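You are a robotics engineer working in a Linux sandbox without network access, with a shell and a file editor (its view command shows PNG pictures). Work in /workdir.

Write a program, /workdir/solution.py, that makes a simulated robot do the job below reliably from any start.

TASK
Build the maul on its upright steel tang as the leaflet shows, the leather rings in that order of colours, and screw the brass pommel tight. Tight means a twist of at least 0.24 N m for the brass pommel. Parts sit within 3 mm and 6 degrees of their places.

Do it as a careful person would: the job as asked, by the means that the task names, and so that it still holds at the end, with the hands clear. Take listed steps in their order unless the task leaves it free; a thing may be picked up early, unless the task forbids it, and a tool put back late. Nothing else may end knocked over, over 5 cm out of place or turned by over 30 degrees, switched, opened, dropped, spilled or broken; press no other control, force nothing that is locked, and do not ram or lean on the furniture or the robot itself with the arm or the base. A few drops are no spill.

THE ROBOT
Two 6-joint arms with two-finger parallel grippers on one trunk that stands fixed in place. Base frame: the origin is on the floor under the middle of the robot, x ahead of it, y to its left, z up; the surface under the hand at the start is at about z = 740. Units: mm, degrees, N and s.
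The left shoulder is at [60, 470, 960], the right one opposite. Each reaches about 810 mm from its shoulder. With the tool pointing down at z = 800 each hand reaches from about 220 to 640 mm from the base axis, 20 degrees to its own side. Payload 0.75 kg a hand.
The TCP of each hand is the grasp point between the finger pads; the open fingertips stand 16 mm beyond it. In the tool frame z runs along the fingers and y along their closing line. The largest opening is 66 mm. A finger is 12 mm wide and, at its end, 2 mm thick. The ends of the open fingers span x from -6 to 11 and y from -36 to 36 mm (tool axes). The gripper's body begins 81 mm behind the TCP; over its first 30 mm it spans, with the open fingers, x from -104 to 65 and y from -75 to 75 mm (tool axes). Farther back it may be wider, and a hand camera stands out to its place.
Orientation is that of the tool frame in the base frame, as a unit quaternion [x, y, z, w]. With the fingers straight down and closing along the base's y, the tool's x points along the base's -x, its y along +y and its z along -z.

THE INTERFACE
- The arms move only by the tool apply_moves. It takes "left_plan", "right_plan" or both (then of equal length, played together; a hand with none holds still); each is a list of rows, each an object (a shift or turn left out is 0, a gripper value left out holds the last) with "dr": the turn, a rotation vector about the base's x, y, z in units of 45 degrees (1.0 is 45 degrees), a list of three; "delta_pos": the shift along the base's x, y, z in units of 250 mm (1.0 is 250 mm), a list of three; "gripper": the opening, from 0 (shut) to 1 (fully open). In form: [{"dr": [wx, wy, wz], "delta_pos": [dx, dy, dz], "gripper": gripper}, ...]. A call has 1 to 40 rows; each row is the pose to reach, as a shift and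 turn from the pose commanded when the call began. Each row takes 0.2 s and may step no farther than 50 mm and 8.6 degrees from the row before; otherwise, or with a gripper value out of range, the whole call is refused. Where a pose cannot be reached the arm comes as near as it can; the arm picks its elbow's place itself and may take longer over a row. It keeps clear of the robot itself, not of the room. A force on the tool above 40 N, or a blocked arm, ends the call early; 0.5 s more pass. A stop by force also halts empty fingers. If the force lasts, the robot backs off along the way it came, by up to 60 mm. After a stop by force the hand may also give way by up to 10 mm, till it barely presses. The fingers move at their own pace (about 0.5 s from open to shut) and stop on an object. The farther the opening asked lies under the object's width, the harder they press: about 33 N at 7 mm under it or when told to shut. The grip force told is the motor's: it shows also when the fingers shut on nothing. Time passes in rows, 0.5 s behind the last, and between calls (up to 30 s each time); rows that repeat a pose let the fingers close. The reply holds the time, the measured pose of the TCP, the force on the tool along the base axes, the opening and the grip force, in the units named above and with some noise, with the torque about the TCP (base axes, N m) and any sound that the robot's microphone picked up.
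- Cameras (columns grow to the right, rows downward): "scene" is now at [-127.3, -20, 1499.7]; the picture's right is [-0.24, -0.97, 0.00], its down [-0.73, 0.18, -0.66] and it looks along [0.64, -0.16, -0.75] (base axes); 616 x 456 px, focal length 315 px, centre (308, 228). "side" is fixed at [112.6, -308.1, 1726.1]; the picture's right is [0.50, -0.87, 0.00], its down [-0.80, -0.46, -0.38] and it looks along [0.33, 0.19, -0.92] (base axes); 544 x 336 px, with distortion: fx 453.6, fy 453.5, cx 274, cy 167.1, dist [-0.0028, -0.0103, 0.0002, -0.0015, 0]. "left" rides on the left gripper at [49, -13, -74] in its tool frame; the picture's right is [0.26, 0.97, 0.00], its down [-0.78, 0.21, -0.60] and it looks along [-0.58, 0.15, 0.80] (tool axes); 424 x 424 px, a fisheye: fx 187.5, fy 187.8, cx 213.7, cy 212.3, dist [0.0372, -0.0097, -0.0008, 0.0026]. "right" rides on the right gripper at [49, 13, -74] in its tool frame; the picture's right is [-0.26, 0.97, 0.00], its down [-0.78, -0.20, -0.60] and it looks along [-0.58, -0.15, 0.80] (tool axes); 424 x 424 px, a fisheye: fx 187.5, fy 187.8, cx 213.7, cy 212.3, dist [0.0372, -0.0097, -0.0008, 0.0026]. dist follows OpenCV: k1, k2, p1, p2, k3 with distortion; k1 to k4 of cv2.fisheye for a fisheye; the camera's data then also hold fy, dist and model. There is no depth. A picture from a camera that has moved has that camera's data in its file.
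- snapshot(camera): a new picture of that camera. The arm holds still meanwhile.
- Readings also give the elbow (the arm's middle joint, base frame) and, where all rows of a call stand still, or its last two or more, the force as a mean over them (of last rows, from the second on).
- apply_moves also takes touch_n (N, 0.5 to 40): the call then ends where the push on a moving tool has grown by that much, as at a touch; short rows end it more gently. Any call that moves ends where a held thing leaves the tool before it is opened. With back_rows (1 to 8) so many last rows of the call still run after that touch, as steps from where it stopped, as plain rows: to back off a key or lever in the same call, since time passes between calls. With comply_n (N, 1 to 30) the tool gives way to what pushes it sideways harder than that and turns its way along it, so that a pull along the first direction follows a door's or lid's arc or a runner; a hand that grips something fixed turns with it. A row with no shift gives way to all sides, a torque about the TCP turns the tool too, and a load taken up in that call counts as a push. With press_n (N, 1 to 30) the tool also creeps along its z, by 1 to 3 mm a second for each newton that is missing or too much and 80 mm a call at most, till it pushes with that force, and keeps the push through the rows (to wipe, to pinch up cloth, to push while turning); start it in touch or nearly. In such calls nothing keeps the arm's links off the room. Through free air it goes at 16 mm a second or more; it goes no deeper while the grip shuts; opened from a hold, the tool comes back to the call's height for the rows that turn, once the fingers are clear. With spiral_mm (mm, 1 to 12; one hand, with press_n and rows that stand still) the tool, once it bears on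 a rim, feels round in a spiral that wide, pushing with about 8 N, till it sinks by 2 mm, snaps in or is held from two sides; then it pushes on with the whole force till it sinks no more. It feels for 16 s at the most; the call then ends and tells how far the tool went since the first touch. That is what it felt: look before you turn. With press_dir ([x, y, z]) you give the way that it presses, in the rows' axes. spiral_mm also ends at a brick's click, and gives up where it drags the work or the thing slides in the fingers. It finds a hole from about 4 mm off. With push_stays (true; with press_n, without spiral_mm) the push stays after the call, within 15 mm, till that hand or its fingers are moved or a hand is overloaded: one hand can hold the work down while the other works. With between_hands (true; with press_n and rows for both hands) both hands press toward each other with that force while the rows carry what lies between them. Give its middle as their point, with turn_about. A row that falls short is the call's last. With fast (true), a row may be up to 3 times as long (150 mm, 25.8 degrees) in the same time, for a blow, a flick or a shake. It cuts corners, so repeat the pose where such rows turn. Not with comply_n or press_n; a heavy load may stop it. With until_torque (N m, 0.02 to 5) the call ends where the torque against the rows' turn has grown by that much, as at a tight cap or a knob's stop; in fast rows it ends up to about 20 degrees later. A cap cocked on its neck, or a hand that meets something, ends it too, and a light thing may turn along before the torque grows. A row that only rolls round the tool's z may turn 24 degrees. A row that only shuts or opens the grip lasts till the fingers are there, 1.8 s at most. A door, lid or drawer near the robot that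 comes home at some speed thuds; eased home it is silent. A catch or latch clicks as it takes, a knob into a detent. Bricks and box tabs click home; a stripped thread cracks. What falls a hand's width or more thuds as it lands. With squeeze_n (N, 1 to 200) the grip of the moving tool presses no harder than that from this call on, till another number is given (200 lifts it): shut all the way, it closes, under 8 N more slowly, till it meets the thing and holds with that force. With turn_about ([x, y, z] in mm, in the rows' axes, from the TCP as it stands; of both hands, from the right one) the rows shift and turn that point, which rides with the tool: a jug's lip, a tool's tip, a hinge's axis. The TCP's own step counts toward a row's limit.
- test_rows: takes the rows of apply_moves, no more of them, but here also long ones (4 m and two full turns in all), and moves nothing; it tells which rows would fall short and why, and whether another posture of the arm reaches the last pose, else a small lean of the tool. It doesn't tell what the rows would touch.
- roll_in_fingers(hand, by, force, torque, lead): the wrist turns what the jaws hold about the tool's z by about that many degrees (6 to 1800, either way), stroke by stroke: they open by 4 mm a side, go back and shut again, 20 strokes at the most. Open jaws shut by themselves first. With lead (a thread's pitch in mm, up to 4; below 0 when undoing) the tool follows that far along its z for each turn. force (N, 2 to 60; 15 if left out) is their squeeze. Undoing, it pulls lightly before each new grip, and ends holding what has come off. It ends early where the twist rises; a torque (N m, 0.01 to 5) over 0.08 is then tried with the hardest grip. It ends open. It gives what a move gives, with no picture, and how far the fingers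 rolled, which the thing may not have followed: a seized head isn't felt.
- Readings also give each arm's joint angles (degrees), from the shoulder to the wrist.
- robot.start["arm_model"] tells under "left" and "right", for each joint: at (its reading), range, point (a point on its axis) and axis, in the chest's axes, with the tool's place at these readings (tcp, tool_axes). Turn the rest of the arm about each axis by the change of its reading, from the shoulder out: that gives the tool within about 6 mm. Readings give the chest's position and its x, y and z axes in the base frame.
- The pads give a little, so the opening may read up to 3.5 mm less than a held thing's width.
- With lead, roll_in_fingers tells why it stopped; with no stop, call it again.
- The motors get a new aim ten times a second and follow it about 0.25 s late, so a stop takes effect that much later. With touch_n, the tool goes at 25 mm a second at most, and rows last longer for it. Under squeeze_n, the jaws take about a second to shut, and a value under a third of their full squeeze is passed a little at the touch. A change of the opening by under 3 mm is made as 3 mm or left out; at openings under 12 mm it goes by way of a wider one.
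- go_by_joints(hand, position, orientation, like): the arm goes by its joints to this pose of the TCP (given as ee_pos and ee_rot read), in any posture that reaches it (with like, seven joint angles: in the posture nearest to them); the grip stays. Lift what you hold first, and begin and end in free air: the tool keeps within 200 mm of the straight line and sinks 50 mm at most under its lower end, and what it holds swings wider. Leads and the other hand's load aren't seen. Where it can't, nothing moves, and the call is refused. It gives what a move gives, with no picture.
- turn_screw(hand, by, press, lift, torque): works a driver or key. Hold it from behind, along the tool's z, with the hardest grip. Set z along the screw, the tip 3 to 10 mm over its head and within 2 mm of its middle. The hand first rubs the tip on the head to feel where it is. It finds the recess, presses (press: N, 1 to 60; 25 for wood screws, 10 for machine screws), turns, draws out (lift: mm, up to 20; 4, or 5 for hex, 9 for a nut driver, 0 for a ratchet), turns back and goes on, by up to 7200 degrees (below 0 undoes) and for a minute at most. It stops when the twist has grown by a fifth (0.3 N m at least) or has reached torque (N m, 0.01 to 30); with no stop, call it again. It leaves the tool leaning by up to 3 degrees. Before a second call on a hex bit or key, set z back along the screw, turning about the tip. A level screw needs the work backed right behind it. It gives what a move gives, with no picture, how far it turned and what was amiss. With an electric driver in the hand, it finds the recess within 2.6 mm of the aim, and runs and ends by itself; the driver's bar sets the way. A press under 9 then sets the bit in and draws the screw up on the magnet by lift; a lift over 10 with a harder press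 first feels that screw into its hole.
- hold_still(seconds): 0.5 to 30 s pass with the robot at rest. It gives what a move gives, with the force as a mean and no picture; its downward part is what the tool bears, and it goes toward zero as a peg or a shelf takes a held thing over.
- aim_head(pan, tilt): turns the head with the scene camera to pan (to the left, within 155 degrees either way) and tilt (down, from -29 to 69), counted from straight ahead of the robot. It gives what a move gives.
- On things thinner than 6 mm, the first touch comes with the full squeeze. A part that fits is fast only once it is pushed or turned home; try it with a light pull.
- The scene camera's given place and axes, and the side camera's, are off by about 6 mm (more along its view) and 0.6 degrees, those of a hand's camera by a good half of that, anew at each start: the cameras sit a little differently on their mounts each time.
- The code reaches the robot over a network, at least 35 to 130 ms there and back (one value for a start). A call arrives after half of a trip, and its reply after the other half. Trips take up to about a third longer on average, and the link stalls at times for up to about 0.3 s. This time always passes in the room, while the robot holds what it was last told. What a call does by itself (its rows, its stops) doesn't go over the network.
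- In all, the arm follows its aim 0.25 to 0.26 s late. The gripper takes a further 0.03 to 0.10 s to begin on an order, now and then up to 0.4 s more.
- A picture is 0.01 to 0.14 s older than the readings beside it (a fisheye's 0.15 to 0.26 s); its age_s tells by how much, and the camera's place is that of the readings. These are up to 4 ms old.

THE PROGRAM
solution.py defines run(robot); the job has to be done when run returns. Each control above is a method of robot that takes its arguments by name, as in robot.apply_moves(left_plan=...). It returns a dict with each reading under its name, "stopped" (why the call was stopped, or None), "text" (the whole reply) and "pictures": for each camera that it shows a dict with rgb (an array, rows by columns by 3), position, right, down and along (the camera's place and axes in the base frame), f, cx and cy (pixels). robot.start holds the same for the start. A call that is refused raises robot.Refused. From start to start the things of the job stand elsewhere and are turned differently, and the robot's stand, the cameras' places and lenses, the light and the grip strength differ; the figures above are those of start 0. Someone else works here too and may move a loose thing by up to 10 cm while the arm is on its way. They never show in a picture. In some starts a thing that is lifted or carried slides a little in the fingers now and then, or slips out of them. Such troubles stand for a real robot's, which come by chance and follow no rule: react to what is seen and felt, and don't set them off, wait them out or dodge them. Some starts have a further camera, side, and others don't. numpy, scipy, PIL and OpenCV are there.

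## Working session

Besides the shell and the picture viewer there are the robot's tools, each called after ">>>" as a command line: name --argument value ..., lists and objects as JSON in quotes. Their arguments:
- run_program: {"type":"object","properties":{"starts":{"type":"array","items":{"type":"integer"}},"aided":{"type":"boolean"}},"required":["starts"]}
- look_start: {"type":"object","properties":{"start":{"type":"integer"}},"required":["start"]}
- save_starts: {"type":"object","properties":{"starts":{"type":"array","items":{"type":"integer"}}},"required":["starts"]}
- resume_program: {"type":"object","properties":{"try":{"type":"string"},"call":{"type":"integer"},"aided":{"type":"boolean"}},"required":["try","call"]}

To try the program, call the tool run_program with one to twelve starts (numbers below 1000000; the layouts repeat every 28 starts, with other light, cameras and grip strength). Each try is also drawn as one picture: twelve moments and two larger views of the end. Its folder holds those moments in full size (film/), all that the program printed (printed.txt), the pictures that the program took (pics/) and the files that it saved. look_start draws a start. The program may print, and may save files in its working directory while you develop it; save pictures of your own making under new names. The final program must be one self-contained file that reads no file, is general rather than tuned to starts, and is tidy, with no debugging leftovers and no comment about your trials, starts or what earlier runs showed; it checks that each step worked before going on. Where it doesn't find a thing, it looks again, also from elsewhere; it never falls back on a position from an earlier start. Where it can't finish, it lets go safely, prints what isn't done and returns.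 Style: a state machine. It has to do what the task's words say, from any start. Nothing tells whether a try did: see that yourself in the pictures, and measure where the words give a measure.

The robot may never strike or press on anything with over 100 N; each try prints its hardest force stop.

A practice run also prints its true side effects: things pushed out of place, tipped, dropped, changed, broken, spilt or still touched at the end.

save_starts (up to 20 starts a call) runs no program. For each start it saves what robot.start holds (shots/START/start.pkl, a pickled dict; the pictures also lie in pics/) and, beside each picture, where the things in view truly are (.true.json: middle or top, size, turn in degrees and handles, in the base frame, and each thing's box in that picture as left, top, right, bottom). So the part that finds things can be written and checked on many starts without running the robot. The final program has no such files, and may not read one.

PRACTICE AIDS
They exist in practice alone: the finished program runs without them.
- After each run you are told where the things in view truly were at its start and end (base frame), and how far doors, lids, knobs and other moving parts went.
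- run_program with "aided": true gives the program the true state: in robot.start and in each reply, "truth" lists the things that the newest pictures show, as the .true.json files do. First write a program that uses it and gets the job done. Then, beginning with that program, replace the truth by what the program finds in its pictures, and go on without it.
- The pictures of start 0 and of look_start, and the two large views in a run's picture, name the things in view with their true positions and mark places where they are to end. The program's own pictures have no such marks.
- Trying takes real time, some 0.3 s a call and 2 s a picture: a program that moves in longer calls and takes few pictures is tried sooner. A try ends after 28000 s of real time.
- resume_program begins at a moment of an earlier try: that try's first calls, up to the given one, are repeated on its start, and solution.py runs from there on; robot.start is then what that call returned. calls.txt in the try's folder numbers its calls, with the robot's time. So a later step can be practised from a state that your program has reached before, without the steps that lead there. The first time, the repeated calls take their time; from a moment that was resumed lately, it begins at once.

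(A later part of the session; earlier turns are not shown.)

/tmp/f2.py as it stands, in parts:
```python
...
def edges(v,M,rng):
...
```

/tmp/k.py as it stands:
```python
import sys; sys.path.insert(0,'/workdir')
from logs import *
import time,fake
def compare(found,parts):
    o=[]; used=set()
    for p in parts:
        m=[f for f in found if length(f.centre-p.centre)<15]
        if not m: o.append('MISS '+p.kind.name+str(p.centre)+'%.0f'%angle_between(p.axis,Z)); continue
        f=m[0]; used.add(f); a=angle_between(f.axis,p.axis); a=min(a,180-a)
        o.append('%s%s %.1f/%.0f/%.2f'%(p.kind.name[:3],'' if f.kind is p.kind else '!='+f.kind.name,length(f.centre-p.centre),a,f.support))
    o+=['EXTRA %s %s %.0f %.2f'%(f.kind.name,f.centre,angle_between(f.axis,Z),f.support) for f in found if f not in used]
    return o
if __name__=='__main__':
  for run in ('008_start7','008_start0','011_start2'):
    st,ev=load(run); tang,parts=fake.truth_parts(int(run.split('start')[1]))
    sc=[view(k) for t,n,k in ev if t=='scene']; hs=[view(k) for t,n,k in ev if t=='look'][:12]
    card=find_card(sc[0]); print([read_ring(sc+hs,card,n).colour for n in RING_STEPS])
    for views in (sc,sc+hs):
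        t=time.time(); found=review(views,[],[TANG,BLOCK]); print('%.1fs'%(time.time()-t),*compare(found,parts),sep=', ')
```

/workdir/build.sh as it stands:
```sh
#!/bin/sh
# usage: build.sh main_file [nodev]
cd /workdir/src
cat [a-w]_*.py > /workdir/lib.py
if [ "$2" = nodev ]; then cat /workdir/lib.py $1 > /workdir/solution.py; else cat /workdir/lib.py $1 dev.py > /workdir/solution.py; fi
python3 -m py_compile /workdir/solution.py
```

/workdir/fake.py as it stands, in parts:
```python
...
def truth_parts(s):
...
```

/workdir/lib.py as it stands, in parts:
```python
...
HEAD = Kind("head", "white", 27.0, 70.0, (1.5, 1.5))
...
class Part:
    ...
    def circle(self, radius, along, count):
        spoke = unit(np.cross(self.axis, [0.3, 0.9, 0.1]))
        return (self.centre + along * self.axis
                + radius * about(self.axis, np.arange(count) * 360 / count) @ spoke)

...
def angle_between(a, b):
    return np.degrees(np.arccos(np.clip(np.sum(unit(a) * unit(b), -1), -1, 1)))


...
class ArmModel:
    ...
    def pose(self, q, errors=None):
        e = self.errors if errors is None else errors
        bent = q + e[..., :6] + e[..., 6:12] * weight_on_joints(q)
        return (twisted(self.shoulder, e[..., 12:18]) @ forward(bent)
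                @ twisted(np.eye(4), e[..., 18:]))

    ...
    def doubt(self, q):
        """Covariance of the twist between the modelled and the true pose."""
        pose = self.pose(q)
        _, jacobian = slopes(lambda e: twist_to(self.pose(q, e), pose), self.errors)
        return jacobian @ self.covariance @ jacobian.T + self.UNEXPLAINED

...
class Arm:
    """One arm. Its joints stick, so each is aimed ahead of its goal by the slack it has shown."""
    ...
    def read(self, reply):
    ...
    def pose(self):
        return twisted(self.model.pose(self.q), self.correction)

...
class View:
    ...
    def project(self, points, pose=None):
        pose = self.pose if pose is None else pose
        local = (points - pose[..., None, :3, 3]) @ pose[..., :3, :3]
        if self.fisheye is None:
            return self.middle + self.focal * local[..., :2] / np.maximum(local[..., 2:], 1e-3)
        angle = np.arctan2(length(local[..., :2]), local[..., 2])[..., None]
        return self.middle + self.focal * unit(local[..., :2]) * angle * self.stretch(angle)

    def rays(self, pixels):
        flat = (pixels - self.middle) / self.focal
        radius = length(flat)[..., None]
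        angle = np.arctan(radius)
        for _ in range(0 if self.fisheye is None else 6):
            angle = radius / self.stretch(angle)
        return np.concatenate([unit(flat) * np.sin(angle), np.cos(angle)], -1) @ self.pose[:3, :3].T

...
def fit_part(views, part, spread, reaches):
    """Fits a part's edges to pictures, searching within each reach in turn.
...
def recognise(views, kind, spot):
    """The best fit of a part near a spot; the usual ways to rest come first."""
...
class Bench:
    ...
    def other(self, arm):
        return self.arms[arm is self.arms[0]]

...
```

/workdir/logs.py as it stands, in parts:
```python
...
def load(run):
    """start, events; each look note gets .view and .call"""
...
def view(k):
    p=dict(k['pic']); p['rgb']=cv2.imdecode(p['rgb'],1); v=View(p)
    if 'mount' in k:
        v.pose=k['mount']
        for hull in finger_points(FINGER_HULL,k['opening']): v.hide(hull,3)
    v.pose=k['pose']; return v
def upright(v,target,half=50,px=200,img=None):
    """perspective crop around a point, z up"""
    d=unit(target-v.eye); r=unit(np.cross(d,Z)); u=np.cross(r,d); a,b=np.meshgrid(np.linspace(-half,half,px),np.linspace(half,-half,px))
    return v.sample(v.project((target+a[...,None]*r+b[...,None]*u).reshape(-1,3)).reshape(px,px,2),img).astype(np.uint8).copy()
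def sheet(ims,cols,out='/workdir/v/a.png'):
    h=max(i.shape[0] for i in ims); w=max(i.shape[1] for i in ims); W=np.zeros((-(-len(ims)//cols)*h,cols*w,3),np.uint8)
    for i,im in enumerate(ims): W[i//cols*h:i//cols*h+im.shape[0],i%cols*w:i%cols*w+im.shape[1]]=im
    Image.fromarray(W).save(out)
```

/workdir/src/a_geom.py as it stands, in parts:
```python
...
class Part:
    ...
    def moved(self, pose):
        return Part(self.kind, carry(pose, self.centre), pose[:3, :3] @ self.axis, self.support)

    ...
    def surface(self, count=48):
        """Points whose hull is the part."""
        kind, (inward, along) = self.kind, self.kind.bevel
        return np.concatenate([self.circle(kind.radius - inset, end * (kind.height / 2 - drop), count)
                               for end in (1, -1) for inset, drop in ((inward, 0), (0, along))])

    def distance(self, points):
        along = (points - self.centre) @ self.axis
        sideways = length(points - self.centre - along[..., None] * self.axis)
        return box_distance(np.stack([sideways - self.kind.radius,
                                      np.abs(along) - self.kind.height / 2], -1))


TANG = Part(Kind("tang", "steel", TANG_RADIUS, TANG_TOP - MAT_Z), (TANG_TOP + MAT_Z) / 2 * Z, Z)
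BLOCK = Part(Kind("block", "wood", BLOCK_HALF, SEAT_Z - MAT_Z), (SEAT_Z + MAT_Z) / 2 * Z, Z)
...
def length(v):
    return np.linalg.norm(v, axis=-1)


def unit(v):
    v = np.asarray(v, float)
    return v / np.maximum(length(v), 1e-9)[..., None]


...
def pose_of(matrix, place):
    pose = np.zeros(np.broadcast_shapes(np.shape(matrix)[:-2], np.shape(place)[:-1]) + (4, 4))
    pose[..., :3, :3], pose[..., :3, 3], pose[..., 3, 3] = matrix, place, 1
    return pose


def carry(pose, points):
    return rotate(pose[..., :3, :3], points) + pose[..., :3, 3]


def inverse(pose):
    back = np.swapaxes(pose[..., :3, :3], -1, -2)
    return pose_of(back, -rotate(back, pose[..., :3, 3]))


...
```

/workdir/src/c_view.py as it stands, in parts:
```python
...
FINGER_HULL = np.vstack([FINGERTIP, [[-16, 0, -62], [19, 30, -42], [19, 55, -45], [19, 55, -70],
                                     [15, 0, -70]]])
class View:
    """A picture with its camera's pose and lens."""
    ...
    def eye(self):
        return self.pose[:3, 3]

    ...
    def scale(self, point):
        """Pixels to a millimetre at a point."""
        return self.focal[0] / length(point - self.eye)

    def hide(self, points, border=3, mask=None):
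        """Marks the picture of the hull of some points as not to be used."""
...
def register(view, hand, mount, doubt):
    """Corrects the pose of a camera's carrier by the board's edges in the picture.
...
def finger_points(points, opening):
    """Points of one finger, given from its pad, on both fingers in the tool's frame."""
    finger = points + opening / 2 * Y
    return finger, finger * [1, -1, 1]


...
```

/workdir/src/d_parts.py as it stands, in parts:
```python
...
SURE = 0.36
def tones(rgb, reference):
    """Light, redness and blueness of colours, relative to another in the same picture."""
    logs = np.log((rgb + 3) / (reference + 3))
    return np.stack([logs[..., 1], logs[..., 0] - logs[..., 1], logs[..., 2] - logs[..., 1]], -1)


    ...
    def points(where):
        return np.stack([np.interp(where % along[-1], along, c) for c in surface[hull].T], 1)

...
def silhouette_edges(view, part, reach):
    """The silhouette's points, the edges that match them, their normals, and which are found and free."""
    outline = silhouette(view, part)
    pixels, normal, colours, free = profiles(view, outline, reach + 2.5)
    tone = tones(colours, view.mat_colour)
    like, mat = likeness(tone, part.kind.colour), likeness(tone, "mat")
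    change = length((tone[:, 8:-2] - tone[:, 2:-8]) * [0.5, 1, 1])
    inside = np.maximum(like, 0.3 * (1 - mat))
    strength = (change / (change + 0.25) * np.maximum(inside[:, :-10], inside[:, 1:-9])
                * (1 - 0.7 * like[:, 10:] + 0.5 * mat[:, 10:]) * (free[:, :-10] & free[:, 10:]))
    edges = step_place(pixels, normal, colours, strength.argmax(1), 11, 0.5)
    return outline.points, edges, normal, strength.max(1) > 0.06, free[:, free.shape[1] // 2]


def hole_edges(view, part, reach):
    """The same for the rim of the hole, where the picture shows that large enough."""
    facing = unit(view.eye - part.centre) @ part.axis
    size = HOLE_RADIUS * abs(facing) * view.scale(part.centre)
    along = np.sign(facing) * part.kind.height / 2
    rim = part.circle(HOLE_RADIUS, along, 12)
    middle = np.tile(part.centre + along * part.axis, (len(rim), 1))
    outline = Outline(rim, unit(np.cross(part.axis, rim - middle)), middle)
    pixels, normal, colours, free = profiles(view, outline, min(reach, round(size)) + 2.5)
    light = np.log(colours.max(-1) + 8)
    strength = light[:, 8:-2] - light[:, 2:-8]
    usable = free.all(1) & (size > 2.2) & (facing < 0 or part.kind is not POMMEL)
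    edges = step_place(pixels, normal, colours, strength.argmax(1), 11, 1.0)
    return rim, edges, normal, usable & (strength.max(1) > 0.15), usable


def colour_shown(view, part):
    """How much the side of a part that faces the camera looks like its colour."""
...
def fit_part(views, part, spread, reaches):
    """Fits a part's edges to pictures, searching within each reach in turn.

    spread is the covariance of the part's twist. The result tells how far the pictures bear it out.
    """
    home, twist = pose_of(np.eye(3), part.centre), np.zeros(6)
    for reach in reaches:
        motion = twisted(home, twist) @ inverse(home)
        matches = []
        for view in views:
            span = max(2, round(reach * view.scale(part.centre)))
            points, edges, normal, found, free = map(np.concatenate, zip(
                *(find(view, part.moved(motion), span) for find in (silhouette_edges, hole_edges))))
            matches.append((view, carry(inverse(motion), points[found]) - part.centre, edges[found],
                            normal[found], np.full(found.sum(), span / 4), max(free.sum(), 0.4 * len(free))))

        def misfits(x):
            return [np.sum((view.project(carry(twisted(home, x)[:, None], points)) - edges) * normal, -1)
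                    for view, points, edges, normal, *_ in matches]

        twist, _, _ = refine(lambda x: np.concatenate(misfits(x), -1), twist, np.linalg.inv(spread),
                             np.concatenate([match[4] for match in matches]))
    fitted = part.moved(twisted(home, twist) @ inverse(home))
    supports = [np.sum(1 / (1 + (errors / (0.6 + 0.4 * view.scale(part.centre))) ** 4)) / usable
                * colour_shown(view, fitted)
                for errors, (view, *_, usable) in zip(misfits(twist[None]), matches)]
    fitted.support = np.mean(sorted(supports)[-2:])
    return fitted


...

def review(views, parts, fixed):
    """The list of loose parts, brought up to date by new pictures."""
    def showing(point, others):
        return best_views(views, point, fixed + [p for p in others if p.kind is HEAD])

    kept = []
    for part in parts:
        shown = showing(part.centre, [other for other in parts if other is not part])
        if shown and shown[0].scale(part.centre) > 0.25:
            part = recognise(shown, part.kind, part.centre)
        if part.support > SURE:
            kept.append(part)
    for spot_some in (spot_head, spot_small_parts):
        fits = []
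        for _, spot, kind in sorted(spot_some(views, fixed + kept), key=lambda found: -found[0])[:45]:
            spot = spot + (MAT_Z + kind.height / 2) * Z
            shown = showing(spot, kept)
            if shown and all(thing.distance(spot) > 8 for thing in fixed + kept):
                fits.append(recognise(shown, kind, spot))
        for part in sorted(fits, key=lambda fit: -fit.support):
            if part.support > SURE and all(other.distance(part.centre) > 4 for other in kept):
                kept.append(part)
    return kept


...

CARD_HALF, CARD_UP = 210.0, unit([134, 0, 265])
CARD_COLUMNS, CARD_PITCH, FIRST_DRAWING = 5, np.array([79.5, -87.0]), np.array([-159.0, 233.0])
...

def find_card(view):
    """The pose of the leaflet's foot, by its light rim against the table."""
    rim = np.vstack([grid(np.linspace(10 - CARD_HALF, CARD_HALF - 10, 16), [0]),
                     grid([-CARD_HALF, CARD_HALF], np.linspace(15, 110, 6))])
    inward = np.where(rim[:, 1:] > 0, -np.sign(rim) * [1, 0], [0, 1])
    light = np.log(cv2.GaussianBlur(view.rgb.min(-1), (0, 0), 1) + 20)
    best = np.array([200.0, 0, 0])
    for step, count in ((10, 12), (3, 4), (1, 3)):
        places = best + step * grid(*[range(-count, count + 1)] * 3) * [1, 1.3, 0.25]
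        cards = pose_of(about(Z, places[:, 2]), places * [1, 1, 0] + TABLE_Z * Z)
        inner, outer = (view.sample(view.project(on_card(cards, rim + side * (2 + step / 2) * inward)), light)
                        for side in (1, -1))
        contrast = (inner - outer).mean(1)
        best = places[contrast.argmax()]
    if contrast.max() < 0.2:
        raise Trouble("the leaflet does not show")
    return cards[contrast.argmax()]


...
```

```bash
cd /workdir; python3 - <<'E'
p='/workdir/src/d_parts.py'; s=open(p).read()
s=s.replace('''    """The silhouette's points, the edges that match them, their normals, and which are found and free."""''','''    """The silhouette's points, the edges near them, their normals, how clear each is, and which show."""''')
s=s.replace('''    change = length((tone[:, 8:-2] - tone[:, 2:-8]) * [0.5, 1, 1])
''','''    change = length(tones(colours[:, 8:-2] + 10, colours[:, 2:-8] + 10) * [0.6, 1, 1])
''')
s=s.replace("return outline.points, edges, normal, strength.max(1) > 0.06, free[:, free.shape[1] // 2]","return outline.points, edges, normal, strength.max(1) / 0.25, free[:, free.shape[1] // 2]")
s=s.replace("return rim, edges, normal, usable & (strength.max(1) > 0.15), usable","return rim, edges, normal, usable * strength.max(1) / 0.4, usable")
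s=s.replace('''            points, edges, normal, found, free = map(np.concatenate, zip(
                *(find(view, part.moved(motion), span) for find in (silhouette_edges, hole_edges))))
            matches.append((view, carry(inverse(motion), points[found]) - part.centre, edges[found],
                            normal[found], np.full(found.sum(), span / 4), max(free.sum(), 0.4 * len(free))))
''','''            points, edges, normal, clear, free = map(np.concatenate, zip(
                *(find(view, part.moved(motion), span) for find in (silhouette_edges, hole_edges))))
            found = clear > 0.25
            matches.append((view, carry(inverse(motion), points[found]) - part.centre, edges[found],
                            normal[found], np.full(found.sum(), span / 4),
                            np.minimum(clear[found], 1) / max(free.sum(), 0.4 * len(free))))
''')
s=s.replace('''    supports = [np.sum(1 / (1 + (errors / (0.6 + 0.4 * view.scale(part.centre))) ** 4)) / usable
                * colour_shown(view, fitted)
                for errors, (view, *_, usable) in zip(misfits(twist[None]), matches)]''','''    supports = [np.sum(weights / (1 + (errors / (0.45 + 0.5 * view.scale(part.centre))) ** 4))
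                * colour_shown(view, fitted)
                for errors, (view, *_, weights) in zip(misfits(twist[None]), matches)]''')
s=s.replace('''def review(views, parts, fixed):''','''def review(views, parts, fixed, card):''')
s=s.replace('''            if shown and all(thing.distance(spot) > 8 for thing in fixed + kept):''','''            if shown and card_distance(card, spot) > 0 and all(p.distance(spot) > 8 for p in fixed + kept):''')
s=s.replace('''            if part.support > SURE and all(other.distance(part.centre) > 4 for other in kept):''','''            if (part.support > SURE and card_distance(card, part.surface()).min() > -3
                    and all(other.distance(part.centre) > 4 for other in fixed + kept)):''')
s=s.replace('''def find_card(view):''','''def card_distance(card, points):
    x, y, z = np.moveaxis(carry(inverse(card), points), -1, 0)
    return np.maximum.reduce([CARD_UP[0] * z - CARD_UP[2] * x, np.abs(y) - CARD_HALF, z - CARD_HEIGHT])


def find_card(view):''')
s=s.replace("CARD_HALF, CARD_UP = 210.0, unit([134, 0, 265])","CARD_HALF, CARD_HEIGHT, CARD_UP = 210.0, 265.0, unit([134, 0, 265])")
open(p,'w').write(s)
E
sh build.sh x2.py; sed -i 's/\[TANG,BLOCK\])/[TANG,BLOCK],card)/' /tmp/k.py; python3 /tmp/k.py | sed 's/ ring//g'
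cat > /tmp/l.py <<'E'
import sys; sys.path.insert(0,'/tmp')
from k import *
import collections
class R: pass
def views_of(s):
    st=pickle.load(open(f'/workdir/shots/{s}/start.pkl','rb')); v=View(st['pictures']['scene']); tang,parts=fake.truth_parts(s)
    b=pose_of(np.eye(3),tang); out=[v]
    register(v,inverse(b)@v.pose,np.eye(4),np.diag([1.,1,1,400,400,400]))
    r=R(); r.start=st
    for side in ('left','right'):
        arm=Arm(r,side); arm.model.shoulder=inverse(b)@arm.model.shoulder; w=View(st['pictures'][side]); w.pose=arm.mount
        for hull in finger_points(FINGER_HULL,66): w.hide(hull,14)
        tw,info=register(w,arm.model.pose(arm.q),arm.mount,arm.model.doubt(arm.q))
        if np.linalg.eigvalsh(info)[0]>.05: out.append(w)
    return out,parts
if __name__=='__main__':
  for s in range(28):
    V,parts=views_of(s)
    found=review(V,[],[TANG,BLOCK],pose_of(np.eye(3),[140,0,740]) if s in(7,9,11,16,17,25,27) else find_card(V[0]))
    o=compare(found,parts)
    print(s,len(V),*[x for x in o if 'MISS' in x or 'EXTRA' in x or '!=' in x or float(x.split('/')[-1])<.6 or float(x.split()[-1].split('/')[0])>4 or int(x.split('/')[1])>8],sep=', ')
E
python3 /tmp/l.py | sed 's/ ring//g'
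```

```text
['black', 'brown', 'brown', 'white', 'red', 'white', 'brown', 'black']
1.2s, hea 0.7/0/0.89, col!=pommel 8.3/0/0.76, bla 0.7/0/0.88, bro 0.9/0/0.95, bro 0.7/0/0.93, whi 1.2/0/0.79, red 1.5/0/0.92, whi 3.0/0/0.95, MISS brown[-196.  130.  755.]40, bla 0.6/0/0.96, pom 10.2/90/0.54, blu 1.3/0/0.99, gre 0.9/0/0.74, EXTRA white [-274.3  307.   756. ] 90 0.68, EXTRA white [-273.  -289.8  756. ] 90 0.57, EXTRA black [-270.6  294.   756. ] 90 0.51, EXTRA brown [-253.8   35.3  756. ] 90 0.50, EXTRA black [-266.6  165.5  756. ] 90 0.48, EXTRA black [-271.3 -494.2  756. ] 90 0.47, EXTRA black [-274.8  331.4  746. ] 0 0.46, EXTRA black [-267.3 -320.3  746. ] 0 0.46, EXTRA black [-267.2   68.   756. ] 90 0.45, EXTRA black [-266.9  126.8  756. ] 90 0.44, EXTRA black [-267.6  -49.8  756. ] 90 0.41, EXTRA black [-268.2 -120.6  756. ] 90 0.40, EXTRA black [-269.7 -377.6  754.3] 36 0.39, EXTRA white [-270.6  354.3  756. ] 90 0.36
4.3s, hea 0.8/0/0.88, col 0.5/0/0.61, bla 0.8/0/0.97, bro 0.9/0/0.88, bro 0.7/0/0.85, whi 1.0/0/0.97, red 0.3/0/0.99, whi 0.7/0/0.79, bro 1.0/3/0.83, bla 1.5/0/0.95, pom 2.0/0/0.72, blu 0.6/0/0.92, gre 0.8/0/0.75, EXTRA brown [ 130.  -171.4  753.5] 29 0.46
['black', 'brown', 'brown', 'white', 'red', 'white', 'brown', 'black']
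1.0s, hea 0.5/0/1.00, col!=pommel 7.9/0/0.65, bla 0.4/0/0.86, bro 0.2/0/1.00, bro 0.4/0/1.00, whi 0.9/0/0.75, red 0.6/0/0.97, whi 2.6/0/0.73, bro 0.5/0/0.99, bla 0.7/0/0.99, pom 2.0/0/0.63, blu 0.8/0/0.95, gre 0.3/0/0.69
3.5s, hea 1.1/0/0.96, col 1.1/0/0.82, bla 0.9/0/0.80, bro 0.1/0/0.88, bro 1.1/0/0.84, whi 0.4/0/0.83, red 1.2/0/0.94, whi 1.1/0/0.81, bro 0.8/0/0.71, bla 0.3/0/0.91, pom 1.6/0/0.65, blu 0.6/0/0.90, gre 2.0/0/0.80
['black', 'brown', 'brown', 'white', 'red', 'white', 'brown', 'black']
1.0s, hea 0.5/0/1.00, col 2.2/0/0.79, bla 0.5/0/0.92, bro 1.2/0/0.92, bro 0.7/0/0.79, whi 2.7/0/0.74, red 2.4/0/0.82, whi 3.0/0/0.77, bro 1.8/0/0.66, bla 1.1/0/0.81, pom!=collar 12.7/90/0.62, gre 0.9/0/0.73, EXTRA blue [ -25.9 -128.7  758. ] 0 0.78, EXTRA white [-275.6 -371.9  756.5] 53 0.73, EXTRA black [-270.8 -428.8  756. ] 90 0.72, EXTRA white [-271.8  317.   756. ] 90 0.69, EXTRA white [-283.7 -247.3  756. ] 90 0.59, EXTRA black [-265.1 -478.2  746. ] 0 0.50, EXTRA black [-269.7 -286.5  756. ] 90 0.45, EXTRA black [-271.5  492.3  756. ] 90 0.42, EXTRA white [-263.9  469.8  746. ] 0 0.41
3.7s, hea 0.7/0/0.99, col 1.3/0/0.80, bla 0.8/0/0.95, bro 0.2/0/0.91, bro 0.3/0/0.85, whi 0.5/0/0.92, red 1.2/0/0.88, whi 1.1/0/0.87, bro 0.3/0/0.86, bla 0.0/0/0.96, pom 1.5/0/0.60, gre 1.1/0/0.83, EXTRA blue [ -24.9 -130.3  758. ] 0 0.96, EXTRA white [-240.9   81.1  756. ] 90 0.40, EXTRA brown [ 130.5 -229.9  753.4] 27 0.40
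0, 3, pom 1.2/0/0.58, EXTRA black [-287.4 -522.6  746. ] 0 0.40, EXTRA black [-264.9 -471.9  756. ] 90 0.40
1, 1, col!=pommel 7.1/0/0.71, pom 9.0/90/0.73, EXTRA brown [-263.6 -346.2  756. ] 90 0.60, EXTRA white [ 126.5 -303.   754.1] 36 0.56, EXTRA white [-266.4  358.   756. ] 90 0.51, EXTRA black [ 87.9 379.4 756. ] 90 0.49, EXTRA black [129.5 239.3 756. ] 90 0.48, EXTRA white [ 125.7 -268.1  754.9] 41 0.45, EXTRA black [-260.2 -453.8  746. ] 0 0.44, EXTRA black [198.9 238.5 756. ] 90 0.43, EXTRA white [-267.6 -498.1  756. ] 90 0.43, EXTRA black [-267.9 -239.5  746. ] 0 0.40, EXTRA white [-262.7  494.3  746. ] 0 0.40, EXTRA white [-275.3 -187.3  756. ] 90 0.39
2, 1, MISS head[112. 259. 787.]0, pom 6.2/0/0.65, EXTRA head [102.8 269.5 779. ] 90 0.55, EXTRA blue [ -25.7 -128.5  758. ] 0 0.91, EXTRA white [-280.1 -371.9  756.5] 53 0.77, EXTRA white [-269.4  318.4  756. ] 90 0.65, EXTRA black [-273.4 -426.3  756. ] 90 0.62, EXTRA black [ 71.  177.2 758. ] 0 0.56, EXTRA black [-272.4 -289.6  756. ] 90 0.51, EXTRA black [ 71.7 319.9 758. ] 0 0.49, EXTRA black [-271.4 -473.2  746. ] 0 0.48, EXTRA black [189.  148.4 746. ] 0 0.45, EXTRA black [107.1 352.6 758. ] 0 0.45, EXTRA white [-269.9  371.9  756. ] 90 0.45, EXTRA black [198.1 405.7 756. ] 90 0.44, EXTRA black [-269.4  502.5  756. ] 90 0.42, EXTRA black [-266.8 -345.3  756. ] 90 0.41, EXTRA black [-266.1  344.5  756. ] 90 0.40, EXTRA white [-263.6  470.4  746. ] 0 0.39
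3, 2, col!=pommel 7.6/0/0.72, MISS pommel[  76. -169.  763.]0, EXTRA black [154.2 404.7 756. ] 90 0.60, EXTRA black [200.8 508.9 756. ] 90 0.59, EXTRA white [126.  161.6 754.6] 40 0.52, EXTRA white [-267.6  473.5  756. ] 90 0.42, EXTRA black [129.7 523.5 753. ] 27 0.39
4, 3, pom 6.7/90/0.48, gre 2.7/0/0.52, EXTRA brown [131.6 187.4 753.4] 26 0.59, EXTRA pommel [  77.2 -321.9  769.5] 90 0.56, EXTRA brown [128.7 281.1 754.3] 34 0.51, EXTRA brown [127.9  50.2 754.3] 35 0.43, EXTRA brown [127.9 134.8 754.5] 36 0.42
5, 1, MISS head[ 74. 198. 787.]0, MISS collar[  82. -300.  757.]0, bro 11.3/90/0.57, MISS pommel[  43. -110.  763.]0, EXTRA black [ -24.7 -155.7  758. ] 0 0.88, EXTRA black [-10.4 236.4 758. ] 0 0.71, EXTRA white [-270.2  304.7  756. ] 90 0.71, EXTRA white [-270.7 -290.5  756. ] 90 0.70, EXTRA black [-276.9 -360.9  756. ] 90 0.55, EXTRA black [-18.7 165.2 758. ] 0 0.53, EXTRA black [-31.6 -85.5 758. ] 0 0.51, EXTRA brown [-253.6  -17.2  756. ] 90 0.51, EXTRA black [-269.8 -495.   756. ] 90 0.50, EXTRA black [-270.7 -316.5  756. ] 90 0.50, EXTRA white [137.  197.6 746. ] 0 0.49, EXTRA black [-277.2 -447.5  756. ] 90 0.48, EXTRA black [-51.7 301.2 758. ] 0 0.46, EXTRA black [-274.6  491.9  746. ] 0 0.46, EXTRA black [188.2 477.3 746. ] 0 0.44, EXTRA white [-292.   267.1  756. ] 90 0.43, EXTRA white [ 156.2 -144.1  756. ] 90 0.41, EXTRA black [-272.4  142.5  756. ] 90 0.41, EXTRA black [135.9 160.3 756. ] 90 0.41, EXTRA black [ -56.2 -219.7  768. ] 90 0.41, EXTRA black [-278.6  322.8  756. ] 90 0.38
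6, 2, MISS pommel[  34. -101.  763.]0, EXTRA brown [145.  320.5 746. ] 0 0.71, EXTRA brown [182.4 220.6 756. ] 90 0.61, EXTRA white [-270.4  308.3  756. ] 90 0.53, EXTRA black [-261.7  289.4  756. ] 90 0.47, EXTRA black [-284.3  278.2  746. ] 0 0.45, EXTRA brown [147.7 175.4 746. ] 0 0.44, EXTRA black [-269.7  499.7  756. ] 90 0.43, EXTRA black [ 36.8 264.1 758. ] 0 0.40, EXTRA black [ 82.5 368.3 758. ] 0 0.39, EXTRA black [179.3 350.3 746. ] 0 0.39, EXTRA white [-264.1  368.6  746. ] 0 0.38, EXTRA black [ 14.4 409.8 756. ] 90 0.38, EXTRA black [ 81.9 273.6 758. ] 0 0.37
7, 1, MISS collar[  69. -118.  757.]0, MISS brown[-196.  130.  755.]40, pom!=collar 12.1/90/0.55, blu!=black 5.2/0/0.59, EXTRA white [-271.9  304.7  756. ] 90 0.79, EXTRA black [  6.7 289.9 758. ] 0 0.72, EXTRA white [-271.8 -296.   756. ] 90 0.65, EXTRA black [-269.9  149.   756. ] 90 0.64, EXTRA black [-269.3  122.5  756. ] 90 0.58, EXTRA white [ 127.  -107.8  755.1] 40 0.57, EXTRA green [-269.3 -257.5  756. ] 90 0.55, EXTRA black [-269.    63.9  756. ] 90 0.55, EXTRA black [ -2.1 208.3 758. ] 0 0.50, EXTRA black [-269.2 -132.7  756. ] 90 0.49, EXTRA black [-265.7  -52.5  746. ] 0 0.48, EXTRA black [ -39.5 -203.3  758. ] 0 0.46, EXTRA black [-35.3 -63.2 768. ] 90 0.46, EXTRA black [-270.8 -497.4  756. ] 90 0.46, EXTRA white [-273.9 -394.5  756. ] 90 0.44, EXTRA black [-277.6  325.7  756. ] 90 0.42, EXTRA black [-271.6 -321.7  756. ] 90 0.41, EXTRA black [-275.5 -365.4  756. ] 90 0.39, EXTRA black [192.9 227.7 756. ] 90 0.36
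8, 2, MISS head[ 78. 132. 787.]0, pom 10.4/90/0.62, MISS green[-25. 130. 758.]0, EXTRA head [138.9  39.  767. ] 90 0.37, EXTRA black [ 34.3 182.3 758. ] 0 0.69, EXTRA black [ 53.6 112.9 758. ] 0 0.68, EXTRA white [ 58.6 141.9 768. ] 90 0.59, EXTRA black [ -2.3 114.  768. ] 90 0.58, EXTRA black [ 27.7 251.1 768. ] 90 0.53, EXTRA black [-273.   314.9  746. ] 0 0.50, EXTRA black [101.6 155.6 758. ] 0 0.48, EXTRA white [-269.3  340.1  756. ] 90 0.44, EXTRA white [-282.   272.3  756. ] 90 0.43, EXTRA black [  61.2 -383.4  756. ] 90 0.41, EXTRA white [-264.9  450.   746. ] 0 0.39, EXTRA black [-267.7  492.1  756. ] 90 0.39, EXTRA black [ 192.2 -490.5  756. ] 90 0.38
9, 2, col!=pommel 7.1/0/0.66, MISS pommel[  58. -313.  763.]0, EXTRA black [  96.9 -248.4  758. ] 0 0.54, EXTRA black [  69.4 -160.1  758. ] 0 0.51, EXTRA black [ 194.  -422.2  746. ] 0 0.48, EXTRA black [-273.5 -374.8  755.6] 45 0.48, EXTRA white [-269.7 -401.2  756. ] 90 0.46, EXTRA black [ 121.4 -172.4  768. ] 90 0.45, EXTRA black [ 176.  -274.4  756. ] 90 0.37
10, 1, MISS collar[  91. -101.  757.]0, pom!=collar 11.8/90/0.55, gre 2.6/0/0.51, EXTRA black [ 127.6 -120.5  754.6] 37 0.87, EXTRA white [-271.1  300.4  756. ] 90 0.71, EXTRA black [117.3 369.5 758. ] 0 0.67, EXTRA black [-268.2 -490.9  756. ] 90 0.59, EXTRA pommel [ 81.8 -92.5 769.5] 90 0.58, EXTRA black [  79.5 -117.8  758. ] 0 0.58, EXTRA black [-269.3 -314.3  756. ] 90 0.55, EXTRA black [ 79.6 262.7 758. ] 0 0.53, EXTRA black [ 196.  -361.2  756. ] 90 0.53, EXTRA black [ 47.5 382.2 756. ] 90 0.51, EXTRA black [ 120.3 -200.5  758. ] 0 0.49, EXTRA black [143.6 283.3 756. ] 90 0.45, EXTRA black [ 59.7 259.4 758. ] 0 0.45, EXTRA black [  56.  -253.9  768. ] 90 0.41, EXTRA black [-290.7  323.   746. ] 0 0.37
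11, 2, pom 0.2/0/0.56, gre 11.8/90/0.61, EXTRA white [-265.6  363.9  756. ] 90 0.64, EXTRA black [ 92.4 283.2 758. ] 0 0.54, EXTRA brown [129.9 354.4 753.3] 28 0.54, EXTRA brown [128.9 177.6 753.9] 32 0.54, EXTRA black [ 57.6 220.8 758. ] 0 0.48, EXTRA black [-267.4  422.4  756. ] 90 0.47, EXTRA black [ 196.7 -297.2  746. ] 0 0.47, EXTRA black [ 43.6 366.1 758. ] 0 0.43, EXTRA white [-266.5  505.8  756. ] 90 0.42, EXTRA black [116.5 210.5 758. ] 0 0.40, EXTRA black [ 142.  -224.3  746. ] 0 0.36
12, 2, pom 10.7/90/0.64, EXTRA brown [142.8 373.3 746. ] 0 0.65, EXTRA black [ 81.2 321.9 768. ] 90 0.55, EXTRA black [ 48.7 240.2 758. ] 0 0.52, EXTRA black [192.2 482.2 746. ] 0 0.51, EXTRA black [107.  428.8 746. ] 0 0.49, EXTRA brown [141.4 347.  746. ] 0 0.45, EXTRA black [ 63.1 381.  746. ] 0 0.44, EXTRA pommel [  94.1 -133.4  769.5] 90 0.40, EXTRA white [-269.2  473.9  756. ] 90 0.39
13, 2, hea 1.5/0/0.55, MISS collar[  32. -342.  757.]0, pom 10.1/90/0.47, EXTRA pommel [  24.3 -337.1  769.5] 90 0.62, EXTRA brown [142.3 321.3 746. ] 0 0.60, EXTRA black [ 55.4 181.  758. ] 0 0.57, EXTRA black [ 87.1 257.5 758. ] 0 0.51, EXTRA black [178.9 424.6 746. ] 0 0.46, EXTRA black [ 43.5 325.9 758. ] 0 0.44, EXTRA white [-285.8  513.6  756. ] 90 0.44, EXTRA brown [139.6 215.5 746. ] 0 0.43, EXTRA white [-266.2  480.   756. ] 90 0.42, EXTRA black [-267.1  374.6  755.8] 47 0.41, EXTRA brown [129.2  58.8 754. ] 32 0.39, EXTRA black [ 96.2 178.7 758. ] 0 0.37
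14, 2, red 0.8/11/0.79, EXTRA black [214.1 232.6 756. ] 90 0.65, EXTRA white [125.  203.6 754.9] 42 0.56, EXTRA black [156.6 295.6 756. ] 90 0.46, EXTRA brown [ 143.9 -222.8  746. ] 0 0.46, EXTRA white [122.5 -61.5 756.1] 51 0.43, EXTRA black [184.2 308.2 746. ] 0 0.38
15, 1, hea 8.0/90/0.43, col!=pommel 7.9/0/0.67, bla 4.3/0/0.39, MISS brown[-196.    2.  755.]44, pom 6.7/90/0.57, MISS green[-25. 130. 758.]0, EXTRA blue [ -26.9 -128.4  758. ] 0 0.96, EXTRA white [-267.3  318.9  756. ] 90 0.82, EXTRA white [-291.8 -236.9  756. ] 90 0.64, EXTRA black [-272.5 -421.9  756. ] 90 0.55, EXTRA brown [-208.2  129.3  756. ] 90 0.49, EXTRA brown [-257.9 -317.4  756. ] 90 0.48, EXTRA brown [ 127.7 -193.8  754.3] 36 0.46, EXTRA black [-262.6 -479.   746. ] 0 0.46, EXTRA black [-268.8  355.8  756. ] 90 0.45, EXTRA black [-270.9 -289.1  756. ] 90 0.43, EXTRA white [-268.2  476.1  756. ] 90 0.43, EXTRA white [-274.7  291.7  746. ] 0 0.43, EXTRA brown [-251.9 -442.4  746. ] 0 0.42, EXTRA black [-273.1 -330.2  756. ] 90 0.41, EXTRA white [-273.1 -361.3  756. ] 90 0.37
16, 1, MISS collar[  76. -185.  757.]0, MISS brown[-197.    2.  754.]37, MISS pommel[ 110. -261.  763.]0, MISS green[-25. 130. 758.]0, EXTRA white [-270.3 -340.   756. ] 90 0.64, EXTRA green [-36.3 131.  768. ] 90 0.59, EXTRA black [   1.3 -115.   758. ] 0 0.58, EXTRA white [-290.8 -275.6  756. ] 90 0.54, EXTRA black [115.8 390.7 746. ] 0 0.52, EXTRA black [-271.4 -316.1  756. ] 90 0.44, EXTRA collar [  77.4 -172.6  774. ] 90 0.41, EXTRA brown [128.2 -29.1 754.2] 35 0.41, EXTRA brown [132.8 217.7 756. ] 90 0.41, EXTRA black [201.4 383.2 746. ] 0 0.41, EXTRA black [-263.6  488.2  746. ] 0 0.40, EXTRA white [-268.1  334.6  756. ] 90 0.39, EXTRA black [  39.  -188.5  758. ] 0 0.38, EXTRA black [116.5 248.  768. ] 90 0.38, EXTRA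 black [  50.9 -112.   768. ] 90 0.37, EXTRA black [-266.7 -439.9  756. ] 90 0.37
17, 2, hea 9.2/90/0.39, col!=pommel 8.2/0/0.61, pom 8.5/90/0.49, gre 1.1/0/0.58, EXTRA black [ 77.7 241.4 758. ] 0 0.57, EXTRA black [191.9 493.8 746. ] 0 0.55, EXTRA black [113.7 330.5 758. ] 0 0.54, EXTRA black [178.6 350.7 756. ] 90 0.46, EXTRA black [-267.8  345.7  756. ] 90 0.45, EXTRA black [ 65.2 381.2 746. ] 0 0.42, EXTRA black [192.7 228.4 756. ] 90 0.40
18, 1, col!=pommel 7.5/0/0.70, whi 10.3/90/0.60, bro 10.6/90/0.61, pom!=collar 13.6/26/0.58, EXTRA blue [ -26.2 -130.1  758. ] 0 0.96, EXTRA white [-271.9 -324.4  756. ] 90 0.64, EXTRA black [-268.1  131.6  756. ] 90 0.63, EXTRA black [-270.2  -34.5  756. ] 90 0.60, EXTRA black [-266.2  -83.6  756. ] 90 0.59, EXTRA black [-272.6  258.2  756. ] 90 0.57, EXTRA black [-268.5 -434.1  756. ] 90 0.56, EXTRA black [192. 278. 756.] 90 0.52, EXTRA black [-270.8 -300.6  756. ] 90 0.51, EXTRA black [-268. -244.  756.] 90 0.49, EXTRA black [-275.5 -346.9  756. ] 90 0.49, EXTRA brown [-258.4   -6.5  746. ] 0 0.49, EXTRA black [118.  256.7 758. ] 0 0.49, EXTRA black [ 62.4 303.3 758. ] 0 0.46, EXTRA black [-272.3 -508.6  756. ] 90 0.46, EXTRA black [-268.2 -170.2  756. ] 90 0.45, EXTRA white [-263.2  447.4  746. ] 0 0.45, EXTRA black [-268.    27.7  756. ] 90 0.43, EXTRA pommel [ 114.5 -337.7  769.5] 90 0.42, EXTRA black [-273.7  478.6  746. ] 0 0.40, EXTRA white [-269.9  310.6  756. ] 90 0.39
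19, 3, hea 0.4/0/0.59, col!=pommel 9.1/0/0.83, pom 10.2/90/0.70, EXTRA black [ 209.4 -272.8  756. ] 90 0.48
20, 2, col 0.7/0/0.42, MISS green[-25. 130. 758.]0, EXTRA green [-37.3 128.6 768. ] 90 0.57, EXTRA brown [-201.  -105.5  756. ] 90 0.46, EXTRA white [-268.9  474.3  756. ] 90 0.42, EXTRA black [-273.5  336.   746. ] 0 0.38
21, 1, MISS collar[ 130. -308.  753.]24, whi 10.4/90/0.68, pom 9.0/90/0.54, gre 13.6/90/0.57, EXTRA white [-289.2 -249.6  756. ] 90 0.67, EXTRA white [-278.7  305.2  756. ] 90 0.63, EXTRA black [  71.4 -126.2  758. ] 0 0.61, EXTRA black [ 13.3 254.1 758. ] 0 0.58, EXTRA black [-266.3 -437.1  756. ] 90 0.55, EXTRA black [ 176.8 -348.7  746. ] 0 0.53, EXTRA black [-270.4 -303.6  756. ] 90 0.52, EXTRA black [  87.4 -204.6  758. ] 0 0.51, EXTRA black [-269.1  164.   756. ] 90 0.51, EXTRA black [ 78.6 268.1 758. ] 0 0.50, EXTRA brown [126.1  22.2 754.6] 39 0.49, EXTRA brown [128.  167.  754.4] 36 0.45, EXTRA black [-16.9 389.  746. ] 0 0.45, EXTRA black [-262.7 -485.6  746. ] 0 0.44, EXTRA brown [127.7  56.2 754.5] 36 0.44, EXTRA white [-274.3 -374.6  756. ] 90 0.41, EXTRA black [ 38.4 356.4 758. ] 0 0.41, EXTRA black [-269.   498.7  756. ] 90 0.40
22, 2, col!=pommel 8.0/0/0.75, bro 1.8/4/0.49, pom 8.6/90/0.60, gre 14.6/90/0.59, EXTRA brown [141.6 261.8 746. ] 0 0.68, EXTRA brown [129.5 361.4 753.5] 30 0.54, EXTRA black [ 48.6 219.6 768. ] 90 0.53, EXTRA black [ 39.8 363.4 758. ] 0 0.52, EXTRA white [125.   46.8 755.1] 43 0.50, EXTRA black [107.6 384.7 746. ] 0 0.48, EXTRA brown [ 130.5 -199.1  753.3] 28 0.47, EXTRA brown [144.4 283.5 746. ] 0 0.44, EXTRA black [ 92.  302.1 758. ] 0 0.42, EXTRA black [112.5 218.7 768. ] 90 0.42, EXTRA black [-279.   368.6  746. ] 0 0.39, EXTRA black [181.7 474.9 746. ] 0 0.39, EXTRA white [-261.   467.4  746. ] 0 0.37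, EXTRA white [-278.6  397.7  746. ] 0 0.37, EXTRA black [-266.7  501.3  756. ] 90 0.36
23, 2, pom 4.6/0/0.54, EXTRA black [128.6 292.6 753.3] 30 0.72, EXTRA black [178.8 289.6 756. ] 90 0.62, EXTRA black [158.2 365.1 756. ] 90 0.61, EXTRA black [130.  -25.1 756. ] 90 0.54, EXTRA brown [145.5 -91.4 746. ] 0 0.53, EXTRA black [172.6 471.3 746. ] 0 0.52, EXTRA black [154.8 -27.7 746. ] 0 0.47, EXTRA brown [125.9   3.6 755.5] 43 0.44, EXTRA black [-278.2  424.2  746. ] 0 0.42, EXTRA brown [ 144.3 -157.5  746. ] 0 0.42, EXTRA black [128.4 436.5 746. ] 0 0.39, EXTRA white [-282.6  446.3  756. ] 90 0.38
24, 3, pom 7.1/90/0.55, gre 1.2/0/0.59, EXTRA white [-233.9  194.2  756. ] 90 0.37
25, 2, hea 1.5/0/0.36, col 4.4/6/0.52, pom 7.6/90/0.71, EXTRA black [-267.7 -321.4  756. ] 90 0.63, EXTRA pommel [ 207.5 -225.1  751. ] 0 0.57, EXTRA brown [ 142.4 -223.4  746. ] 0 0.48, EXTRA black [-266.5 -477.2  756. ] 90 0.48, EXTRA white [-281.2 -507.4  746. ] 0 0.46, EXTRA white [-265.8 -390.4  756. ] 90 0.43, EXTRA brown [-255.3 -442.2  756. ] 90 0.42, EXTRA brown [ 134.1 -104.8  756. ] 90 0.40, EXTRA white [111.1 360.1 768. ] 90 0.37
26, 2, pom 9.2/90/0.53, gre 13.5/90/0.60, EXTRA black [199.7 326.1 756. ] 90 0.69, EXTRA black [ 95.2 216.3 758. ] 0 0.61, EXTRA brown [145.  176.7 746. ] 0 0.60, EXTRA white [173.6 178.3 756. ] 90 0.60, EXTRA brown [ 143.5 -239.6  746. ] 0 0.52, EXTRA black [127.2 310.4 754.2] 36 0.49, EXTRA black [168.6 212.6 746. ] 0 0.46, EXTRA black [ 65.9 358.6 758. ] 0 0.44, EXTRA white [128.3 -97.  754.4] 35 0.42, EXTRA white [-288.  521.  756.] 90 0.42, EXTRA white [-259.4  472.7  746. ] 0 0.42, EXTRA black [-280.4  372.5  746. ] 0 0.40, EXTRA black [ 72.7 216.5 768. ] 90 0.40, EXTRA black [-265.3  504.3  756. ] 90 0.36
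27, 1, col!=pommel 6.3/0/0.68, pom 7.9/90/0.67, gre 11.6/90/0.63, EXTRA white [-275.8 -261.9  756. ] 90 0.69, EXTRA black [  66.4 -129.4  758. ] 0 0.65, EXTRA black [ 194.7 -395.9  756. ] 90 0.56, EXTRA black [-37.3 234.7 768. ] 90 0.55, EXTRA black [  6.7 328.8 758. ] 0 0.55, EXTRA black [  99.3 -219.7  758. ] 0 0.55, EXTRA black [-265.5 -483.2  746. ] 0 0.51, EXTRA white [-266.  -380.3  752.5] 24 0.48, EXTRA black [ 124.7 -135.4  758. ] 0 0.45, EXTRA black [-269.7 -284.4  756. ] 90 0.43, EXTRA white [-267.  307.  756.] 90 0.42, EXTRA black [-35.8 373.4 746. ] 0 0.42, EXTRA black [  58.4 -270.8  758. ] 0 0.42, EXTRA black [-265.2 -359.2  756. ] 90 0.40, EXTRA black [-284.5 -144.8  756. ] 90 0.39, EXTRA black [ 23.1 246.5 768. ] 90 0.38
```

```bash
cd /workdir; cat > /tmp/m.py <<'E'
import sys; sys.path.insert(0,'/workdir')
from logs import *
import lib,fake
def overlay(v,part,half=32,px=230):
    t=part.centre; im=upright(v,t,half,px); d=unit(t-v.eye); r=unit(np.cross(d,Z)); u=np.cross(r,d); D=length(t-v.eye)
    def to(pix):
        R=v.rays(pix); P=R*D/(R@d)[:,None]; return np.c_[(P@r/half+1)*px/2,(1-P@u/half)*px/2].astype(int)
    for f in (lib.silhouette_edges,lib.hole_edges):
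        pts,e,n,c,fr=f(v,part,max(2,round(1.5*v.scale(t))))
        for a,b,k,q in zip(to(v.project(pts)),to(e),c,fr):
            if q: cv2.circle(im,tuple(a),1,(0,255,255),-1)
            if k>.25: cv2.circle(im,tuple(b),1,(255,0,255),-1)
    return im
if __name__=='__main__':
  st,ev=load('011_start2'); tang,parts=fake.truth_parts(2); K={p.kind.name:p.kind for p in parts}
  ims=[]; seen=set()
  for i,(t,n,k) in enumerate(ev):
    if t=='pre' and k['kind'] in('pommel','collar'):
        for l in [e for e in ev[i-1:] if e[0]=='look'][:2]:
            v=view(l[2]); f=recognise([v],K[k['kind']],k['centre']); ims.append(overlay(v,f)); print(k['kind'],f.centre-k['centre'],'%.2f'%f.support)
    if t=='hover':
        l=ev[i-2][2]; v=view(l); kind=K[k['kind']]; hand=l['pose']@inverse(l['mount'])
        G,dz=(np.array([3,0,2.]),17.) if kind is HEAD else (np.array([3.5,0,12]),8.5-kind.height/2)
        c=carry(hand,G)-dz*Z; R=hand[:3,:3]; S=np.zeros((6,6)); S[:3,:3]=R@np.diag([1,36,1.])@R.T; S[3:,3:]=R@np.diag([9,.25,9])@R.T
        f=fit_part([v],Part(kind,c,Z),S,(6,4,2,1.5)); tr=min((np.array(x['centre'])-tang for x in l['truth']),key=lambda p:length(p-c))
        print(kind.name,'nominal',c-tr,'fit',f.centre-tr,'%.1f %.2f'%(angle_between(f.axis,Z),f.support)); ims.append(overlay(v,f,55 if kind is HEAD else 32))
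  sheet(ims,5)
E
python3 /tmp/m.py
```

```text
Traceback (most recent call last):
  File "/tmp/m.py", line 22, in <module>
    l=ev[i-2][2]; v=view(l); kind=K[k['kind']]; hand=l['pose']@inverse(l['mount'])
                    ~~~~^^^
  File "/workdir/logs.py", line 19, in view
    p=dict(k['pic']); p['rgb']=cv2.imdecode(p['rgb'],1); v=View(p)
           ~^^^^^^^
KeyError: 'pic'
```

View /workdir/v/a.png

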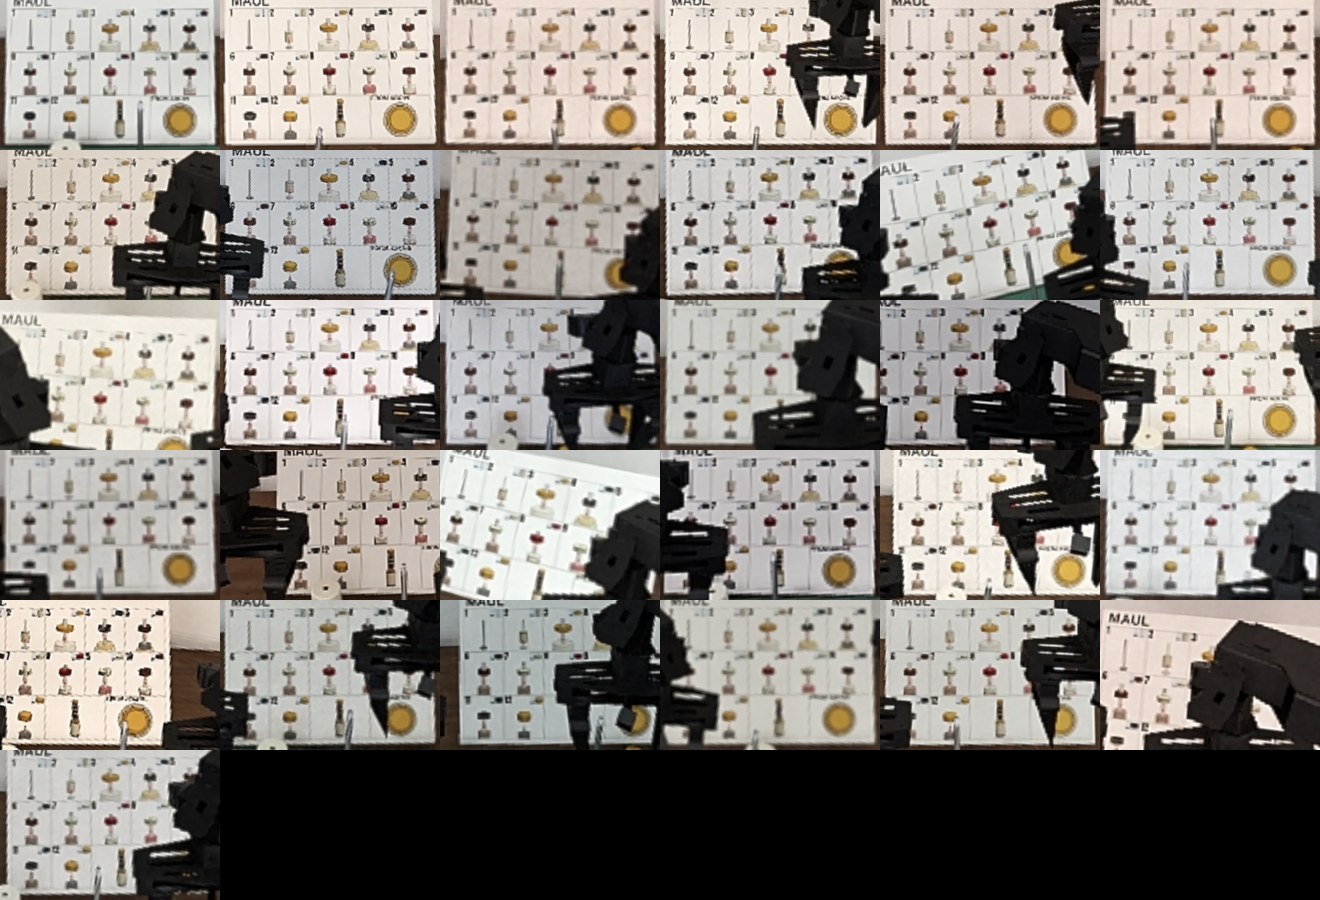

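```bash
cd /workdir; sed -i "s/l=ev\[i-2\]\[2\]; v=view(l)/l=[e for e in ev[:i] if e[0]=='look'][-2][2]; v=view(l)/" /tmp/m.py; python3 /tmp/m.py && echo ok
```

```text
head nominal [-1.1  0.8  2.1] fit [-0.5  0.6 -0. ] 0.9 0.68
collar [ 0.1 -0.2 -0. ] 0.93
collar [-0.  -0.7 -0. ] 0.96
collar nominal [-0.6 -0.7 -1.7] fit [-0.1 -0.6 -1.6] 0.8 0.89
black ring nominal [-0.4  0.5  0.4] fit [-0.   0.2  0. ] 0.3 0.86
brown ring nominal [-1.3 -1.7 -1.2] fit [-1.7 -1.9  2.6] 10.3 0.56
brown ring nominal [-0.2  0.8  0.1] fit [-0.4 -0.  -0.2] 0.6 0.66
white ring nominal [-0.9 -0.3 -0.7] fit [-0.4 -0.4 -0.7] 0.6 0.68
red ring nominal [-0.7 -1.1 -0.2] fit [ 0.2 -0.7  0. ] 0.8 0.93
white ring nominal [-0.9 -0.2 -1.5] fit [-0.9 -0.1  0.1] 0.3 0.68
brown ring nominal [-2.6 -2.  -3. ] fit [-0.2 -0.7 -0.7] 16.6 0.94
black ring nominal [-0.4 -0.5 -1. ] fit [ 0.4 -0.4 -1. ] 0.5 0.98
pommel [-1.2 -0.3 -0.1] 0.61
pommel [-1.1 -0.7 -0.1] 0.55
pommel nominal [-0.5  0.1  0.5] fit [ 2.4  1.  -4.4] 4.2 0.86
ok
```

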